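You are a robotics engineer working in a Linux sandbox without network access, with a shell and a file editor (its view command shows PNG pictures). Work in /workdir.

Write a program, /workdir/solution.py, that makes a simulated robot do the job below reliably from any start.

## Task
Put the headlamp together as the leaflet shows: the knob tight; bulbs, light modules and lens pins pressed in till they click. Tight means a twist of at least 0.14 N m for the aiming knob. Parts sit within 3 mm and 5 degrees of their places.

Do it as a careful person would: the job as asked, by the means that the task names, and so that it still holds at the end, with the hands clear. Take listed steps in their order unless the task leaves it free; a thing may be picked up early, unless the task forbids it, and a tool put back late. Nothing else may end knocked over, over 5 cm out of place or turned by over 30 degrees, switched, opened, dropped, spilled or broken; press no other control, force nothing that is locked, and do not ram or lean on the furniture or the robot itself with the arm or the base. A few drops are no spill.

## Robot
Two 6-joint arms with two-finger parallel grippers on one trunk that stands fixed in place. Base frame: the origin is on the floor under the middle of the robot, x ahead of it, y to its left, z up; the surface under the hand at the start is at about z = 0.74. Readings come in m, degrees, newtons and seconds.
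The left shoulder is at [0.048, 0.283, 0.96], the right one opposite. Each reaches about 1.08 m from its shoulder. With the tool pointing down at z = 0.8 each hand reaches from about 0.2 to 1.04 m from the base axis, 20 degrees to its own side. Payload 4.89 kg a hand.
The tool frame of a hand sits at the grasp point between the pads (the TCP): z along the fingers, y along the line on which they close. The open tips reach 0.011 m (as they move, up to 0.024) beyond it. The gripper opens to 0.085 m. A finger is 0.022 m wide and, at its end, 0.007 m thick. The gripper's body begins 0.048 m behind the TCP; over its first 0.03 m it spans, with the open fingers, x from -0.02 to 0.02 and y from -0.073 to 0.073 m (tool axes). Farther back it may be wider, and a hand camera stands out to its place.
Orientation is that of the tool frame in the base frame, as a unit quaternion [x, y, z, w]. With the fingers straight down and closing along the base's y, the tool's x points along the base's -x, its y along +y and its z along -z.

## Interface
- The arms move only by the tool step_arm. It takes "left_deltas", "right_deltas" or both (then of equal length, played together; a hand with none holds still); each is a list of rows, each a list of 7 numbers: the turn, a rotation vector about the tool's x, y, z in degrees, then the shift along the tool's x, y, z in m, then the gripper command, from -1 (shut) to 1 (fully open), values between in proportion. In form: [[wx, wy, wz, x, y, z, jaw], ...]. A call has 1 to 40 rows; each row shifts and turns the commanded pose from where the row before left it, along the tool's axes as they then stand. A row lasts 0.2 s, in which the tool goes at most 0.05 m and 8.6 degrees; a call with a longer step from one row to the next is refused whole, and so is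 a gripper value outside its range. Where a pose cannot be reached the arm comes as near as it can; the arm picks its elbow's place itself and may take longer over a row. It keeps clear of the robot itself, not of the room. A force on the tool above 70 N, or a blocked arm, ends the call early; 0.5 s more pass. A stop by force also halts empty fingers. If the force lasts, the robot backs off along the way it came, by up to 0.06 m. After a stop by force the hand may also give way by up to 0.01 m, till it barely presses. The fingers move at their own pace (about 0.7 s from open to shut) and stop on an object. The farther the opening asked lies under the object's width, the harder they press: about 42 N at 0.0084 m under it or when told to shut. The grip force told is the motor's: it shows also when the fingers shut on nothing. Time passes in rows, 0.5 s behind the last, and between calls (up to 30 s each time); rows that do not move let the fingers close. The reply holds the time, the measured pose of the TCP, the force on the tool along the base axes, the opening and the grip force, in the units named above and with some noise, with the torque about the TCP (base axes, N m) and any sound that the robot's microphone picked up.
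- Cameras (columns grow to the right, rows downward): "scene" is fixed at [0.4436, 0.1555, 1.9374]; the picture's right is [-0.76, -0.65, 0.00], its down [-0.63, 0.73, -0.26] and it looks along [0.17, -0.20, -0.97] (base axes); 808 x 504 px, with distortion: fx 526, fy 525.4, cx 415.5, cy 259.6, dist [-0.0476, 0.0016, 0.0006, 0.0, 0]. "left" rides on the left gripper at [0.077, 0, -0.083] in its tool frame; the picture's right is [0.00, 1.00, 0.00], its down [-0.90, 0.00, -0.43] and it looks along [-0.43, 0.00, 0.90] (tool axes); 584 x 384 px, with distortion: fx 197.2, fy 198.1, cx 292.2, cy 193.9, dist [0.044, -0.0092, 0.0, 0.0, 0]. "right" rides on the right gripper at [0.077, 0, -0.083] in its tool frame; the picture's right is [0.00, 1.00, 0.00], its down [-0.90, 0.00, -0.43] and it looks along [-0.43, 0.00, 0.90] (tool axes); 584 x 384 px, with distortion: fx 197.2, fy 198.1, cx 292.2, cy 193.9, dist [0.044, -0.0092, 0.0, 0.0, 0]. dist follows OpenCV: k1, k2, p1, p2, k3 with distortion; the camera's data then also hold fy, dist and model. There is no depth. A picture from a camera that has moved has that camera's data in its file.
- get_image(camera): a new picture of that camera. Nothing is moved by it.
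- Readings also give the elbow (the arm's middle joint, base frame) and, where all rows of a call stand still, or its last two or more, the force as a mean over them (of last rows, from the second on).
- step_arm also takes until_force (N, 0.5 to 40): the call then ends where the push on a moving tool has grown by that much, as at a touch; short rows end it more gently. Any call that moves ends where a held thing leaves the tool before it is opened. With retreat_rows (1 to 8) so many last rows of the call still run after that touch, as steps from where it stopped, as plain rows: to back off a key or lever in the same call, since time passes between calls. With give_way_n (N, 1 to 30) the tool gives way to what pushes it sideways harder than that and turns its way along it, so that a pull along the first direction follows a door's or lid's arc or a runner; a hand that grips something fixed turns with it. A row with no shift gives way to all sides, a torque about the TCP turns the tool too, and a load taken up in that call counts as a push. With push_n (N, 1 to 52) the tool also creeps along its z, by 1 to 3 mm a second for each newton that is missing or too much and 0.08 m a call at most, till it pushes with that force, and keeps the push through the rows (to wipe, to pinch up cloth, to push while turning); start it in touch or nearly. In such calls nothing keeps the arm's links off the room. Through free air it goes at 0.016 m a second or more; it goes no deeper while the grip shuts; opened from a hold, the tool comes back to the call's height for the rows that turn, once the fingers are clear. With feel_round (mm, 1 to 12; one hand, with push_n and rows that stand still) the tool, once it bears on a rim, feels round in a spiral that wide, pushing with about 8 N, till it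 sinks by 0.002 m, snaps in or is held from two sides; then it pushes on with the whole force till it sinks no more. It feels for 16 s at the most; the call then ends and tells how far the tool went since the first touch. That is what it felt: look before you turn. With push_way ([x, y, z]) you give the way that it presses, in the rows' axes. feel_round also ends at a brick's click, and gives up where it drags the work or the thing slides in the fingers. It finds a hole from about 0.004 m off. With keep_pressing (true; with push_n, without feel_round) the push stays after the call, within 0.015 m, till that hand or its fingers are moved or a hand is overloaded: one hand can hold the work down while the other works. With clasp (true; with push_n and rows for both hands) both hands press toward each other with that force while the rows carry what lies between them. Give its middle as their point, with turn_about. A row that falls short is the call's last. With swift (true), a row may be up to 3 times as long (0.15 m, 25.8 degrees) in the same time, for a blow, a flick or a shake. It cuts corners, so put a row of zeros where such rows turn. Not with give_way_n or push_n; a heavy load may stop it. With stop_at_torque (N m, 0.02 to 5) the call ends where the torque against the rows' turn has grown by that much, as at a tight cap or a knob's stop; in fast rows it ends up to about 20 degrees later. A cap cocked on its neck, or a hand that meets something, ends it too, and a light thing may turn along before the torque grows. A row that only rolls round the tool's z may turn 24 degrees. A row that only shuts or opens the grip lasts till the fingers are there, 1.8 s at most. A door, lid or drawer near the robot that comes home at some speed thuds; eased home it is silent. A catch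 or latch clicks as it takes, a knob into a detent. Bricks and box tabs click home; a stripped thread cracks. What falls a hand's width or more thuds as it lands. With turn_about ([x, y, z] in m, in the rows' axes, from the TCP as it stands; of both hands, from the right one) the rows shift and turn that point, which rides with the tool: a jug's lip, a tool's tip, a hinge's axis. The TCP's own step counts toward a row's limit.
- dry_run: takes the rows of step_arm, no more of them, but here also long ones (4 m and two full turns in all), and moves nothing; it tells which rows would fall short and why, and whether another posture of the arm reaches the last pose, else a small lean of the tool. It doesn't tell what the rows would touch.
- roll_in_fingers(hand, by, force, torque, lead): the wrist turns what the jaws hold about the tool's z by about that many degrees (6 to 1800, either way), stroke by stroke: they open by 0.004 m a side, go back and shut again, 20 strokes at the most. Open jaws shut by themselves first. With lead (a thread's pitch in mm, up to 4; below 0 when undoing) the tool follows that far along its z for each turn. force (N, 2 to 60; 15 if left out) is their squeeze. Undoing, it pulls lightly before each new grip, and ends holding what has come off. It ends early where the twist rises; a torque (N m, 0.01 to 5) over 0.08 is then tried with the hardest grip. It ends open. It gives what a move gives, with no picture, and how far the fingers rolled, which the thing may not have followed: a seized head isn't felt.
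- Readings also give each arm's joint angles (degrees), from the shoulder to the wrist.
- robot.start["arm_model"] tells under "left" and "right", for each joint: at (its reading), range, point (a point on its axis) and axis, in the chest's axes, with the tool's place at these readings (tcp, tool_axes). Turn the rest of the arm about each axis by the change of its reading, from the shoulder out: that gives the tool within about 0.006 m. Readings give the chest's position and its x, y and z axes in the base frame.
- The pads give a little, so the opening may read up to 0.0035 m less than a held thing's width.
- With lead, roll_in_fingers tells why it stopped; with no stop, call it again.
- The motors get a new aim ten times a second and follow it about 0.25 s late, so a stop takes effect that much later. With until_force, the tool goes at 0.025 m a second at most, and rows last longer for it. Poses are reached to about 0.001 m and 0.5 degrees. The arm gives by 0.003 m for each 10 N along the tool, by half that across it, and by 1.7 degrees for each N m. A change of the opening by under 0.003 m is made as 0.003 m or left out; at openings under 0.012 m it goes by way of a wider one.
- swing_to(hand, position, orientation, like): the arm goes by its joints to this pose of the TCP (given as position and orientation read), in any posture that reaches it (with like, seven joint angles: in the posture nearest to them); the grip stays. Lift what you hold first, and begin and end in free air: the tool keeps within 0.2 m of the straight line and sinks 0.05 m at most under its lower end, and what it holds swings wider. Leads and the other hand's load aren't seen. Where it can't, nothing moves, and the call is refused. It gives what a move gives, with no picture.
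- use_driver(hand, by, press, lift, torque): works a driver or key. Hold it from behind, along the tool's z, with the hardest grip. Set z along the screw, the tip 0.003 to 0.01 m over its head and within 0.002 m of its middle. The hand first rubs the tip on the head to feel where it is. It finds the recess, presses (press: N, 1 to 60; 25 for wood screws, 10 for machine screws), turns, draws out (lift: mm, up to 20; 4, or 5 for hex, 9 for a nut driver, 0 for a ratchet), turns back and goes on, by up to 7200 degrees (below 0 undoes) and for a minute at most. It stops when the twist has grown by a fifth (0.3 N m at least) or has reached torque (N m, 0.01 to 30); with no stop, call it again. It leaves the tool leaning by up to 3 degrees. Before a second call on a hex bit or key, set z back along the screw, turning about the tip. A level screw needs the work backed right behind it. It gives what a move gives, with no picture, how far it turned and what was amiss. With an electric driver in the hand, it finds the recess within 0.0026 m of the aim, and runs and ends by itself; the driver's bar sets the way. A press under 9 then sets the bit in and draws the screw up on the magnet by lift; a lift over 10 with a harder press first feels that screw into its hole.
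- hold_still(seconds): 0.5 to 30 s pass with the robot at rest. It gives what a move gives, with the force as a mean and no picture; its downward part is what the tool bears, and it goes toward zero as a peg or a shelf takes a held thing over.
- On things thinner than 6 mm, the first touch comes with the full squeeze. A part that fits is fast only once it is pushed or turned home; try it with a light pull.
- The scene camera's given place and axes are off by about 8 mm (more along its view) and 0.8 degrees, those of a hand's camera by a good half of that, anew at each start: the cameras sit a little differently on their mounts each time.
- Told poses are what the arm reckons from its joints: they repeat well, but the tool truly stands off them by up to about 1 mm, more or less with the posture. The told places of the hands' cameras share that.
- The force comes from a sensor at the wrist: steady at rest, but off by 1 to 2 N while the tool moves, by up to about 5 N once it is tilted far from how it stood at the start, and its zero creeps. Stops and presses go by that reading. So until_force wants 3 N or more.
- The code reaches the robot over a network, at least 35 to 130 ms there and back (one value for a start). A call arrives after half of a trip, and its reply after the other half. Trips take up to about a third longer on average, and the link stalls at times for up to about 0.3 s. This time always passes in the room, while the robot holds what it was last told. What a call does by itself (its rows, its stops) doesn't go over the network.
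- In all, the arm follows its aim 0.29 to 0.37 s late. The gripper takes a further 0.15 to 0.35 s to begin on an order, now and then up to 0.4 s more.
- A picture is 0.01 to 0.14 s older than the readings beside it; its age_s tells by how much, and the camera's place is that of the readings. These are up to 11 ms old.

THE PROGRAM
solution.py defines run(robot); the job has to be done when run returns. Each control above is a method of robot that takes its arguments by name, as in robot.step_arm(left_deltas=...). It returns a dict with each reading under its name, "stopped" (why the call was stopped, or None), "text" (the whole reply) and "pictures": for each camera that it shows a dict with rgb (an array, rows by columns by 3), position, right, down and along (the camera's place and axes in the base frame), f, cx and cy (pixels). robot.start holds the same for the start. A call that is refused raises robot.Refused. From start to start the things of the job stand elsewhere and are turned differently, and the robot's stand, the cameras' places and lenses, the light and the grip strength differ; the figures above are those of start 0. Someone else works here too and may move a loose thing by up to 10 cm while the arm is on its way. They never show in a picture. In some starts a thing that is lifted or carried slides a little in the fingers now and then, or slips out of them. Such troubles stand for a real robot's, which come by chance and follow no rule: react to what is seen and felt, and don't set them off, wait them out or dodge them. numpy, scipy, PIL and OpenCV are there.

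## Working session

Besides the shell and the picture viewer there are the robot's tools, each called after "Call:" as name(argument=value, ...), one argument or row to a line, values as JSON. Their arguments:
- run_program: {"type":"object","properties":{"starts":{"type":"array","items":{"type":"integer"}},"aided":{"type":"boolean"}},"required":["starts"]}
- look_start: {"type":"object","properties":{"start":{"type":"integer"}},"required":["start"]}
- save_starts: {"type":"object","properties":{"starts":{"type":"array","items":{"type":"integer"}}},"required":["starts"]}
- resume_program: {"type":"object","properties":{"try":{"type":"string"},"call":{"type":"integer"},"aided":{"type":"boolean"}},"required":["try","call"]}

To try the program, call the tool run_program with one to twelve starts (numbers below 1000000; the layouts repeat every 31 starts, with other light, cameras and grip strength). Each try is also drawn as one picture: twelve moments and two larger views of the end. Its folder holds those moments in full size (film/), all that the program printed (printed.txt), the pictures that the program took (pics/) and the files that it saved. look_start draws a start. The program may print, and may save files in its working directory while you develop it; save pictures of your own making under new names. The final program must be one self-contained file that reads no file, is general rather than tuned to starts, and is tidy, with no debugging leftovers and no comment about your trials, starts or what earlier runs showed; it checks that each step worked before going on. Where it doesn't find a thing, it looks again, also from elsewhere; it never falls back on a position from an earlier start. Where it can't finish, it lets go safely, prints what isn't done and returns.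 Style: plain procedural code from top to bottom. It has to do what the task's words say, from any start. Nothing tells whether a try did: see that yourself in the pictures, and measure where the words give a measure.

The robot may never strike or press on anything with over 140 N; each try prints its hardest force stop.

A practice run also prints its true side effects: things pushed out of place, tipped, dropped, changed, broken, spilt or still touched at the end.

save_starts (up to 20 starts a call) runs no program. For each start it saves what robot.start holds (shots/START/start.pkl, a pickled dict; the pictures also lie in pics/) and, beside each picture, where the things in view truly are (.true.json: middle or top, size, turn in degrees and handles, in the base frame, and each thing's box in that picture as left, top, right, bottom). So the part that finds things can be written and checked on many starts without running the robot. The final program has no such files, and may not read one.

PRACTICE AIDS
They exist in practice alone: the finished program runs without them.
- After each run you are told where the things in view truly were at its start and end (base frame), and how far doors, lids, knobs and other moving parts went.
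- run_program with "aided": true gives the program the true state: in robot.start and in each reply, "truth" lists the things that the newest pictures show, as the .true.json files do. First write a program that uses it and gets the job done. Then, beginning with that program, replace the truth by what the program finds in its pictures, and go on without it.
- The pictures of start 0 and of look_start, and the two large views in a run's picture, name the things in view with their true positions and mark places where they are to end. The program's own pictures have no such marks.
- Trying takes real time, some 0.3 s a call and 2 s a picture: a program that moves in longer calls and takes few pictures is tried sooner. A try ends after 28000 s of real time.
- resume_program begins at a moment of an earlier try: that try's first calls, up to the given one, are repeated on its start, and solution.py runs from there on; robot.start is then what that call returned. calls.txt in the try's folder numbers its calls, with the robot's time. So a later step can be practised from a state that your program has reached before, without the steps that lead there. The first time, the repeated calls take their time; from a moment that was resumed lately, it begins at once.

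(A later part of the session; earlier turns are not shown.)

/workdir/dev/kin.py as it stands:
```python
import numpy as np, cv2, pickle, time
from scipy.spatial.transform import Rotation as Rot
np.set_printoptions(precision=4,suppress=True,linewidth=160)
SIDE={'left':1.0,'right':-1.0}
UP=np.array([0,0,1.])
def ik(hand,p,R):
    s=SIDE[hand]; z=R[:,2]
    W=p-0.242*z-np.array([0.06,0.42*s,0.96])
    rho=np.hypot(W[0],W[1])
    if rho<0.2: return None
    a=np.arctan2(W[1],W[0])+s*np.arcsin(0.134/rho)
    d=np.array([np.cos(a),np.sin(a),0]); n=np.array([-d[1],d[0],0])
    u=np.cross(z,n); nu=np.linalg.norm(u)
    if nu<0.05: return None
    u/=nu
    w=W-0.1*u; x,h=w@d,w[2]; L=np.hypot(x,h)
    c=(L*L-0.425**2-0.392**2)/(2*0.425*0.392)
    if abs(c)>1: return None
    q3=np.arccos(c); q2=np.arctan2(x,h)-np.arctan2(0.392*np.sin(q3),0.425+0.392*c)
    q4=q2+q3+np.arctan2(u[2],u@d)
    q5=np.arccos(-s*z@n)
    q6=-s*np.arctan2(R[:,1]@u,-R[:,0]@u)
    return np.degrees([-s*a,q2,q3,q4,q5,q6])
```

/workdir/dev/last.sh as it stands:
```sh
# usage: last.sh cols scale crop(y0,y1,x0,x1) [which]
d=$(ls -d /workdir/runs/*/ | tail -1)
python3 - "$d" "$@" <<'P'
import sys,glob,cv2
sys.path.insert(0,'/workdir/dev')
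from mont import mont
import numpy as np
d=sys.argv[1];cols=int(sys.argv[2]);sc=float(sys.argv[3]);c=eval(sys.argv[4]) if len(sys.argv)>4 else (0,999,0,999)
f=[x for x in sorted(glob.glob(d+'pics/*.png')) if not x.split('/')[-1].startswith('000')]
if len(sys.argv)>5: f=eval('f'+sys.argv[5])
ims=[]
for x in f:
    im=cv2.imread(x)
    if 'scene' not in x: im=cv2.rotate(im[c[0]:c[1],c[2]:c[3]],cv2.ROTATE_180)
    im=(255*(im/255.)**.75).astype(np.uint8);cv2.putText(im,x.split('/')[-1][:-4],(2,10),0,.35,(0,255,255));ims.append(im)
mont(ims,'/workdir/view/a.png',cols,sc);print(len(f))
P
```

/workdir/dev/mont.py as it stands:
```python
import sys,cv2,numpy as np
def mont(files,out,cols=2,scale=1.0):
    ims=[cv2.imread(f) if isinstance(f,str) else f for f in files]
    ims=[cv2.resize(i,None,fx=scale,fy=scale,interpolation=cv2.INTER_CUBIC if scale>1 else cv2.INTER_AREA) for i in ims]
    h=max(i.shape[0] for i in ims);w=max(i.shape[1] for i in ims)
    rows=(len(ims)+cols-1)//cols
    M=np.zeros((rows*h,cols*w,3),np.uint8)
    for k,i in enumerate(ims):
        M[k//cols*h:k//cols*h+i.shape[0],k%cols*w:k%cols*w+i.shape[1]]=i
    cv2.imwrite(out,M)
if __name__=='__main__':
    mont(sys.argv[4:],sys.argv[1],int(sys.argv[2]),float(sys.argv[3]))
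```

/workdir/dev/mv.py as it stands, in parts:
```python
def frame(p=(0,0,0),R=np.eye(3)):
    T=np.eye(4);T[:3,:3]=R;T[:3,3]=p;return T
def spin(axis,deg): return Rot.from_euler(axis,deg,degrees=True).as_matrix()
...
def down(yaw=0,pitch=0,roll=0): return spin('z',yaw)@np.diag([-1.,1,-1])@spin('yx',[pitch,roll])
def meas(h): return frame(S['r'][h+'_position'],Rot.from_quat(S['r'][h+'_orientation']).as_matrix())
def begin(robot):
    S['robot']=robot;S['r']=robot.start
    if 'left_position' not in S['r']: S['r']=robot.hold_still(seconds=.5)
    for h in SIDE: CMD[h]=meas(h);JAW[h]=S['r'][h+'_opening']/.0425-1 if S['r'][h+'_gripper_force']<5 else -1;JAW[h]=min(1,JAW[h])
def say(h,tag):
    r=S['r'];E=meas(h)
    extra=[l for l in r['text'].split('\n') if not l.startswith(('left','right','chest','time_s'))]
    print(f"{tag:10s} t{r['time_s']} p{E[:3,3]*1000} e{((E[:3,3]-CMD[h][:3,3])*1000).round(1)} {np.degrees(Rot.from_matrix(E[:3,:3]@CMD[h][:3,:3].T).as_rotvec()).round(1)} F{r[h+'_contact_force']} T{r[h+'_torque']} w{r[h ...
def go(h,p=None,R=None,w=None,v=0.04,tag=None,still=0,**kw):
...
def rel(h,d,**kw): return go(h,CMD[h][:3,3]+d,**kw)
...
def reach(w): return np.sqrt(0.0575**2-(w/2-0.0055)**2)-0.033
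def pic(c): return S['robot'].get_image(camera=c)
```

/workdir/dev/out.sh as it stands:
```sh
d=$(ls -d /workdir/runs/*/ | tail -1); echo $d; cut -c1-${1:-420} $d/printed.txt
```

```bash
cd /workdir; tail -2 runs/008_start5/calls.txt
cat > dev/x.py <<'E'
B={'right':np.array([.70515,.06973,.74]),'left':np.array([.70428,.06952,.74])}
def exact(h,T,**kw):
    go(h,T[:3,3],T[:3,:3],**kw)
    e=T[:3,3]-meas(h)[:3,3]
    if np.linalg.norm(e)>.0005:
        go(h,T[:3,3]+e,still=1);CMD[h]=T.copy()
def travel(h,T,z=.92,w=None):
    p=CMD[h][:3,3]
    go(h,[p[0],p[1],max(z,p[2])])
    q0=ik(h,p,CMD[h][:3,:3]);q1=ik(h,T[:3,3],T[:3,:3]);print('travel',q0.round(0),q1.round(0))
    R0=CMD[h][:3,:3]
    if abs(q1[5]-q0[5])>100:
        best=min(range(0,360,10),key=lambda y:abs(ik(h,(p+T[:3,3])/2,down(y))[5]-(q0[5]+q1[5])/2))
        go(h,[*((p+T[:3,3])/2)[:2],z],down(best))
    go(h,[*T[:2,3],z],T[:3,:3],w=w)
def tilted(theta,cx,cz,w):
    # tool pose in the part frame; corner A of the pad at (cx,cz); part x = the side that lay down
    t=np.radians(theta);z=np.array([np.sin(t),0,-np.cos(t)]);x=np.array([-np.cos(t),0,-np.sin(t)])
    return frame(np.array([cx,0,cz])+.011*x-reach(w)*z,np.c_[x,np.cross(z,x),z])
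def lying(p,yaw,tilt=90): return frame(p,spin('z',yaw)@spin('y',tilt))
def up(T,d): return frame(T[:3,3]+[0,0,d],T[:3,:3])
def grab(h,T,wopen,w=0):
    travel(h,T,w=wopen);exact(h,up(T,.02),v=.02);go(h,T[:3,3],v=.005,until_force=5,tag='down');go(h,w=w,tag='shut');rel(h,[0,0,.05],v=.02,tag='lift');pic(h)
def put(h,T,depth,push=6,feel=3):
    # T: tool pose with the part home; depth: how far the part goes in
    travel(h,T);exact(h,up(T,depth+.004),v=.02);say(h,'over');pic(h)
    go(h,up(T,0)[:3,3],v=.002,until_force=4,tag='touch');left=meas(h)[2,3]-T[2,3];print('left',left)
    if left>.002:
        go(h,push_n=push,still=8,feel_round=feel,push_way=[float(a) for a in -T[2,:3]],tag='feel');print('left',meas(h)[2,3]-T[2,3])
    pic(h)
def top(z,w,yaw=0): return frame([0,0,z+reach(w)],down(yaw))
E
cat > dev/e6.py <<'E'
def run(robot):
    begin(robot);h='right';rel(h,[0,0,.08])
    G=tilted(45,.0055,.014,.026)
    grab(h,lying([.4491,-.3056,.747],84)@G,.042)
    H=frame(B[h]+[-.158,-.266,.016+.014])
    put(h,H@G,.010)
    go(h,w=.036,tag='open');rel(h,[0,0,.05],v=.02);pic(h)
    G=top(.010,.026)
    grab(h,H@G,.038)
    put(h,frame(B[h]+[-.036,-.078,.037+.014])@G,.010,push=30)
    go(h,push_n=40,still=8,tag='press')
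    go(h,w=.036,tag='open');rel(h,[0,0,.05],v=.02);pic(h)
    G=tilted(45,.0065,.012,.016)
    grab(h,lying([.844,-.224,.748],0)@G,.03) if 0 else None
E
cat dev/kin.py dev/mv.py dev/x.py dev/e6.py > solution.py
```

```text
29 223.5 s roll_in_fingers
30 223.6 s get_image
```

Call:
resume_program(
  try="008_start5",
  call=29,
)

```text
start 5: the program ran to its end; ended at 274 s after 37 calls; force stops 0; side effects: none; picture: runs/009_start5/film.png
truly, at the start (base frame, m): reflector bowl middle [0.552, 0.509, 0.758], turned 137.0 degrees; reflector bowl middle [0.821, 0.336, 0.758], turned -69.0 degrees; reflector bowl middle [0.673, 0.529, 0.758], turned -82.0 degrees; projector lens middle [0.715, 0.222, 0.763], turned -99.0 degrees; amber cover middle [0.474, 0.222, 0.748], turned 130.0 degrees; headlamp mask middle [0.53, 0.07, 0.756], turned -90.0 degrees; polished headlamp lens middle [0.705, -0.255, 0.77], turned -90.0 degrees; white bulb middle [0.651, 0.224, 0.75], turned 44.0 degrees; white bulb middle [0.472, 0.433, 0.748], turned -103.0 degrees; amber bulb middle [0.805, 0.047, 0.748], turned -108.0 degrees; running light module middle [0.449, -0.305, 0.747], turned 174.0 degrees; running light module middle [0.615, 0.068, 0.747], turned -144.0 degrees; running light module middle [0.441, -0.228, 0.747], turned 133.0 degrees; running light module middle [0.447, -0.147, 0.747], turned -97.0 degrees; lens pin middle [0.844, -0.224, 0.748], turned -14.0 degrees; lens pin middle [0.582, -0.129, 0.748], turned -95.0 degrees
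truly, at the end (base frame, m): reflector bowl middle [0.552, 0.509, 0.758], turned 137.0 degrees; reflector bowl middle [0.821, 0.336, 0.758], turned -69.0 degrees; reflector bowl middle [0.673, 0.529, 0.758], turned -82.0 degrees; projector lens middle [0.715, 0.222, 0.763], turned -99.0 degrees; amber cover middle [0.474, 0.222, 0.748], turned 130.0 degrees; headlamp mask middle [0.53, 0.07, 0.756], turned -90.0 degrees; polished headlamp lens middle [0.705, -0.255, 0.77], turned -90.0 degrees; white bulb middle [0.651, 0.224, 0.75], turned 44.0 degrees; white bulb middle [0.472, 0.433, 0.748], turned -103.0 degrees; amber bulb middle [0.805, 0.047, 0.748], turned -108.0 degrees; running light module middle [0.449, -0.305, 0.747], turned 174.0 degrees; running light module middle [0.615, 0.068, 0.747], turned -144.0 degrees; running light module middle [0.441, -0.228, 0.747], turned 133.0 degrees; running light module middle [0.447, -0.147, 0.747], turned -97.0 degrees; lens pin middle [0.844, -0.224, 0.748], turned -14.0 degrees; lens pin middle [0.582, -0.129, 0.748], turned -95.0 degrees
travel [ 18.  36.  78. 116.  91.  33.] [ 22.  31. 121. 127. 129. -53.]
down       t233.9 p[ 451.7 -282.7  779.6] e[ 0.2 -0.2 13.3] [-0.2  0.2 -0.1] F[-0.2, 1.1, 2.3] T[-0.01, 0.08, -0.13] w42.4 g0.1 stopped in row 4 (right hand): the force on the tool changed by as much as was asked; the commanded pose now lies on the row's line, as far along as the tool got
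shut       t235.4 p[ 451.9 -282.6  779.8] e[0.2 0.1 0.2] [-0.   0.2 -0.1] F[1.0, 1.1, 1.2] T[0.0, 0.08, -0.13] w0.0 g40.9
lift       t236.7 p[ 451.6 -282.8  829.4] e[-0.1 -0.1 -0.2] [-0.   0.2 -0.1] F[1.5, 1.0, 1.1] T[0.01, 0.12, -0.17] w0.0 g40.3
travel [ 22.  23. 120. 117. 129. -53.] [ 16.  40. 140. 223. 101.  11.]
over       t244.8 p[ 527.7 -196.8  807.5] e[-0.2 -0.5  0.3] [ 0.1 -0.   0. ] F[1.9, -1.3, 1.4] T[0.11, 0.31, 0.16] w0.0 g40.4
touch      t247.2 p[ 527.4 -196.7  793.8] e[-0.5 -0.4  0.6] [ 0.1 -0.   0. ] F[1.8, -2.1, 1.4] T[0.19, 0.31, 0.24] w0.0 g40.8
left 0.0006014096307153105
open       t248.7 p[ 527.4 -196.7  793.8] e[-0.5 -0.4  0.6] [ 0.1 -0.   0. ] F[1.7, -1.7, 1.5] T[0.15, 0.31, 0.2] w36.0 g0.0
travel [ 16.  29. 141. 214. 101.  11.] [ 10.  24. 117. 141.  90.  10.]
down       t256.6 p[ 547.5 -196.3  804.5] e[ 0.3 -0.   0.5] [0.1 0.  0. ] F[0.0, -0.1, 0.1] T[0.02, -0.03, -0.01] w38.8 g0.1
shut       t258.1 p[ 546.3 -196.2  804.6] e[-0.9  0.1  0.6] [0.1 0.  0. ] F[0.2, -0.4, 0.2] T[0.07, 0.0, 0.01] w0.0 g40.2
lift       t259.4 p[ 546.8 -196.1  854.5] e[-0.4  0.2  0.5] [0.1 0.  0. ] F[-0.1, -0.2, -0.4] T[0.04, -0.03, -0.03] w0.0 g40.0
travel [ 10.  18. 115. 133.  90.  10.] [ 24.  43.  79. 122.  90.  24.]
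over       t265.4 p[669.4  -8.4 838.8] e[ 0.2 -0.1 -0.2] [-0.1  0.1  0. ] F[-0.1, 0.0, 0.4] T[0.01, -0.04, -0.01] w0.0 g40.2
touch      t267.8 p[669.2  -8.3 823.9] e[ 0.  -0.  -1.1] [-0.1  0.1  0. ] F[-0.2, 0.0, 0.0] T[0.02, -0.04, 0.0] w0.0 g39.9
left -0.0011087712549570083
press      t270.4 p[669.4  -8.8 800. ] e[  0.2  -0.5 -25. ] [-0.1  0.   0. ] F[-10.7, -6.4, 40.3] T[-0.1, 0.27, 0.01] w0.0 g40.1
open       t272.8 p[669.9  -8.7 800. ] e[0.5 0.1 0. ] [-0.1  0.1  0. ] F[-0.2, 0.0, -0.1] T[0.02, -0.04, 0.01] w36.0 g0.1
```

```bash
cd /workdir; sh dev/out.sh 330 | head -12; sh dev/last.sh 4 1.7 "(100,330,160,430)"
```

```text
/workdir/runs/009_start5/
travel [ 18.  36.  78. 116.  91.  33.] [ 22.  31. 121. 127. 129. -53.]
down       t233.9 p[ 451.7 -282.7  779.6] e[ 0.2 -0.2 13.3] [-0.2  0.2 -0.1] F[-0.2, 1.1, 2.3] T[-0.01, 0.08, -0.13] w42.4 g0.1 stopped in row 4 (right hand): the force on the tool changed by as much as was asked; the commanded pose now lies on the row's line, as far along as the tool got
shut       t235.4 p[ 451.9 -282.6  779.8] e[0.2 0.1 0.2] [-0.   0.2 -0.1] F[1.0, 1.1, 1.2] T[0.0, 0.08, -0.13] w0.0 g40.9
lift       t236.7 p[ 451.6 -282.8  829.4] e[-0.1 -0.1 -0.2] [-0.   0.2 -0.1] F[1.5, 1.0, 1.1] T[0.01, 0.12, -0.17] w0.0 g40.3
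travel [ 22.  23. 120. 117. 129. -53.] [ 16.  40. 140. 223. 101.  11.]
over       t244.8 p[ 527.7 -196.8  807.5] e[-0.2 -0.5  0.3] [ 0.1 -0.   0. ] F[1.9, -1.3, 1.4] T[0.11, 0.31, 0.16] w0.0 g40.4
touch      t247.2 p[ 527.4 -196.7  793.8] e[-0.5 -0.4  0.6] [ 0.1 -0.   0. ] F[1.8, -2.1, 1.4] T[0.19, 0.31, 0.24] w0.0 g40.8
left 0.0006014096307153105
open       t248.7 p[ 527.4 -196.7  793.8] e[-0.5 -0.4  0.6] [ 0.1 -0.   0. ] F[1.7, -1.7, 1.5] T[0.15, 0.31, 0.2] w36.0 g0.0
travel [ 16.  29. 141. 214. 101.  11.] [ 10.  24. 117. 141.  90.  10.]
down       t256.6 p[ 547.5 -196.3  804.5] e[ 0.3 -0.   0.5] [0.1 0.  0. ] F[0.0, -0.1, 0.1] T[0.02, -0.03, -0.01] w38.8 g0.1
8
```

View /workdir/view/a.png

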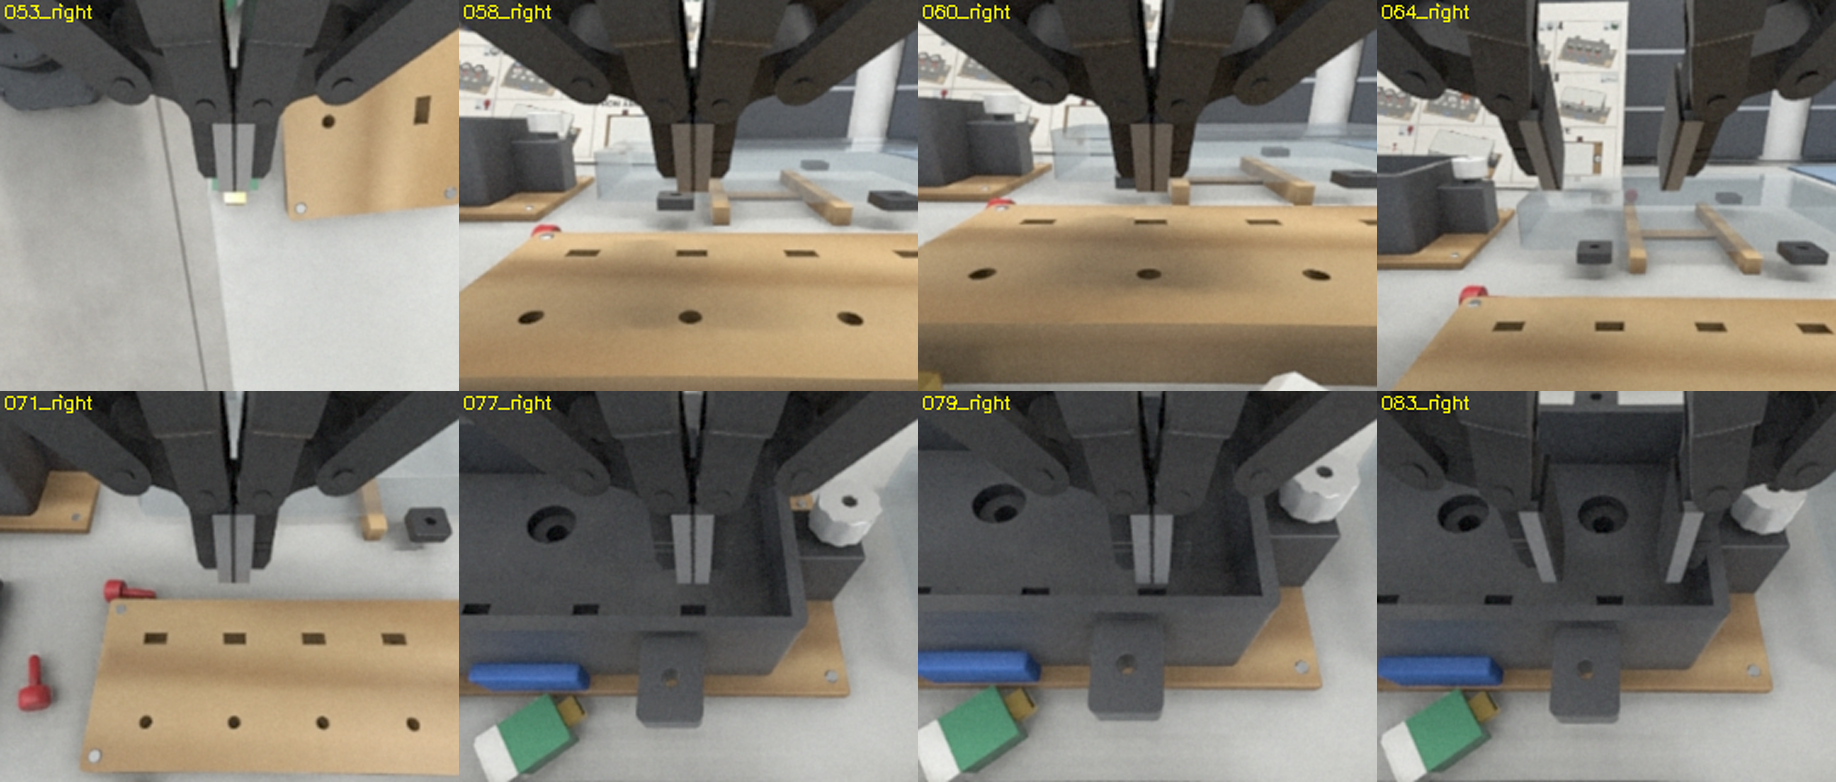

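```bash
cd /workdir; ls dev runs; cat dev/kin.py dev/mv.py dev/x.py dev/e6.py
```

```text
dev:
ba.py
base0.py
cam.py
e1.py
e2.py
e3.py
e4.py
e5.py
e6.py
eng.py
explore.py
g1.pkl
g1.py
g2.py
g3.py
g4.pkl
g4.py
g5.py
kin.py
last.sh
mont.py
mv.py
out.sh
t1.py
t2.py
t3.py
x.py

runs:
002_start1
004_start3
005_start5
006_start5
007_start5
008_start5
009_start5
import numpy as np, cv2, pickle, time
from scipy.spatial.transform import Rotation as Rot
np.set_printoptions(precision=4,suppress=True,linewidth=160)
SIDE={'left':1.0,'right':-1.0}
UP=np.array([0,0,1.])
def ik(hand,p,R):
    s=SIDE[hand]; z=R[:,2]
    W=p-0.242*z-np.array([0.06,0.42*s,0.96])
    rho=np.hypot(W[0],W[1])
    if rho<0.2: return None
    a=np.arctan2(W[1],W[0])+s*np.arcsin(0.134/rho)
    d=np.array([np.cos(a),np.sin(a),0]); n=np.array([-d[1],d[0],0])
    u=np.cross(z,n); nu=np.linalg.norm(u)
    if nu<0.05: return None
    u/=nu
    w=W-0.1*u; x,h=w@d,w[2]; L=np.hypot(x,h)
    c=(L*L-0.425**2-0.392**2)/(2*0.425*0.392)
    if abs(c)>1: return None
    q3=np.arccos(c); q2=np.arctan2(x,h)-np.arctan2(0.392*np.sin(q3),0.425+0.392*c)
    q4=q2+q3+np.arctan2(u[2],u@d)
    q5=np.arccos(-s*z@n)
    q6=-s*np.arctan2(R[:,1]@u,-R[:,0]@u)
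    return np.degrees([-s*a,q2,q3,q4,q5,q6])
def frame(p=(0,0,0),R=np.eye(3)):
    T=np.eye(4);T[:3,:3]=R;T[:3,3]=p;return T
def spin(axis,deg): return Rot.from_euler(axis,deg,degrees=True).as_matrix()
S={};CMD={};JAW={'left':1.,'right':1.}
def down(yaw=0,pitch=0,roll=0): return spin('z',yaw)@np.diag([-1.,1,-1])@spin('yx',[pitch,roll])
def meas(h): return frame(S['r'][h+'_position'],Rot.from_quat(S['r'][h+'_orientation']).as_matrix())
def begin(robot):
    S['robot']=robot;S['r']=robot.start
    if 'left_position' not in S['r']: S['r']=robot.hold_still(seconds=.5)
    for h in SIDE: CMD[h]=meas(h);JAW[h]=S['r'][h+'_opening']/.0425-1 if S['r'][h+'_gripper_force']<5 else -1;JAW[h]=min(1,JAW[h])
def say(h,tag):
    r=S['r'];E=meas(h)
    extra=[l for l in r['text'].split('\n') if not l.startswith(('left','right','chest','time_s'))]
    print(f"{tag:10s} t{r['time_s']} p{E[:3,3]*1000} e{((E[:3,3]-CMD[h][:3,3])*1000).round(1)} {np.degrees(Rot.from_matrix(E[:3,:3]@CMD[h][:3,:3].T).as_rotvec()).round(1)} F{r[h+'_contact_force']} T{r[h+'_torque']} w{r[h+'_opening']*1000:.1f} g{r[h+'_gripper_force']}",*extra)
def go(h,p=None,R=None,w=None,v=0.04,tag=None,still=0,**kw):
    T0=CMD[h];p=T0[:3,3] if p is None else np.array(p,float);R=T0[:3,:3] if R is None else R
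    if w is not None: JAW[h]=float(np.clip(w/.0425-1,-1,1))
    rv=Rot.from_matrix(T0[:3,:3].T@R).as_rotvec();d=p-T0[:3,3]
    n=max(1,int(np.ceil(max(np.linalg.norm(d)/v,np.degrees(np.linalg.norm(rv))/8))))
    rows=[[*map(float,np.degrees(rv/n)),*map(float,(T0[:3,:3]@Rot.from_rotvec(rv*i/n).as_matrix()).T@d/n),JAW[h]] for i in range(n)]+[[0,0,0,0,0,0,JAW[h]]]*still
    for i in range(0,len(rows),40):
        S['r']=S['robot'].step_arm(**{h+'_deltas':rows[i:i+40]},**kw)
        if S['r']['stopped']: break
    CMD[h]=frame(p,R)
    if tag or S['r']['stopped']: say(h,tag or 'STOP')
    if S['r']['stopped'] or 'push_n' in kw: CMD[h]=frame(meas(h)[:3,3],R)
    return S['r']
def rel(h,d,**kw): return go(h,CMD[h][:3,3]+d,**kw)
def hold(h,s=.5,tag='hold'): S['r']=S['robot'].hold_still(seconds=s);say(h,tag)
def reach(w): return np.sqrt(0.0575**2-(w/2-0.0055)**2)-0.033
def pic(c): return S['robot'].get_image(camera=c)
B={'right':np.array([.70515,.06973,.74]),'left':np.array([.70428,.06952,.74])}
def exact(h,T,**kw):
    go(h,T[:3,3],T[:3,:3],**kw)
    e=T[:3,3]-meas(h)[:3,3]
    if np.linalg.norm(e)>.0005:
        go(h,T[:3,3]+e,still=1);CMD[h]=T.copy()
def travel(h,T,z=.92,w=None):
    p=CMD[h][:3,3]
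    go(h,[p[0],p[1],max(z,p[2])])
    q0=ik(h,p,CMD[h][:3,:3]);q1=ik(h,T[:3,3],T[:3,:3]);print('travel',q0.round(0),q1.round(0))
    R0=CMD[h][:3,:3]
    if abs(q1[5]-q0[5])>100:
        best=min(range(0,360,10),key=lambda y:abs(ik(h,(p+T[:3,3])/2,down(y))[5]-(q0[5]+q1[5])/2))
        go(h,[*((p+T[:3,3])/2)[:2],z],down(best))
    go(h,[*T[:2,3],z],T[:3,:3],w=w)
def tilted(theta,cx,cz,w):
    # tool pose in the part frame; corner A of the pad at (cx,cz); part x = the side that lay down
    t=np.radians(theta);z=np.array([np.sin(t),0,-np.cos(t)]);x=np.array([-np.cos(t),0,-np.sin(t)])
    return frame(np.array([cx,0,cz])+.011*x-reach(w)*z,np.c_[x,np.cross(z,x),z])
def lying(p,yaw,tilt=90): return frame(p,spin('z',yaw)@spin('y',tilt))
def up(T,d): return frame(T[:3,3]+[0,0,d],T[:3,:3])
def grab(h,T,wopen,w=0):
    travel(h,T,w=wopen);exact(h,up(T,.02),v=.02);go(h,T[:3,3],v=.005,until_force=5,tag='down');go(h,w=w,tag='shut');rel(h,[0,0,.05],v=.02,tag='lift');pic(h)
def put(h,T,depth,push=6,feel=3):
    # T: tool pose with the part home; depth: how far the part goes in
    travel(h,T);exact(h,up(T,depth+.004),v=.02);say(h,'over');pic(h)
    go(h,up(T,0)[:3,3],v=.002,until_force=4,tag='touch');left=meas(h)[2,3]-T[2,3];print('left',left)
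    if left>.002:
        go(h,push_n=push,still=8,feel_round=feel,push_way=[float(a) for a in -T[2,:3]],tag='feel');print('left',meas(h)[2,3]-T[2,3])
    pic(h)
def top(z,w,yaw=0): return frame([0,0,z+reach(w)],down(yaw))
def run(robot):
    begin(robot);h='right';rel(h,[0,0,.08])
    G=tilted(45,.0055,.014,.026)
    grab(h,lying([.4491,-.3056,.747],84)@G,.042)
    H=frame(B[h]+[-.158,-.266,.016+.014])
    put(h,H@G,.010)
    go(h,w=.036,tag='open');rel(h,[0,0,.05],v=.02);pic(h)
    G=top(.010,.026)
    grab(h,H@G,.038)
    put(h,frame(B[h]+[-.036,-.078,.037+.014])@G,.010,push=30)
    go(h,push_n=40,still=8,tag='press')
    go(h,w=.036,tag='open');rel(h,[0,0,.05],v=.02);pic(h)
    G=tilted(45,.0065,.012,.016)
    grab(h,lying([.844,-.224,.748],0)@G,.03) if 0 else None
```

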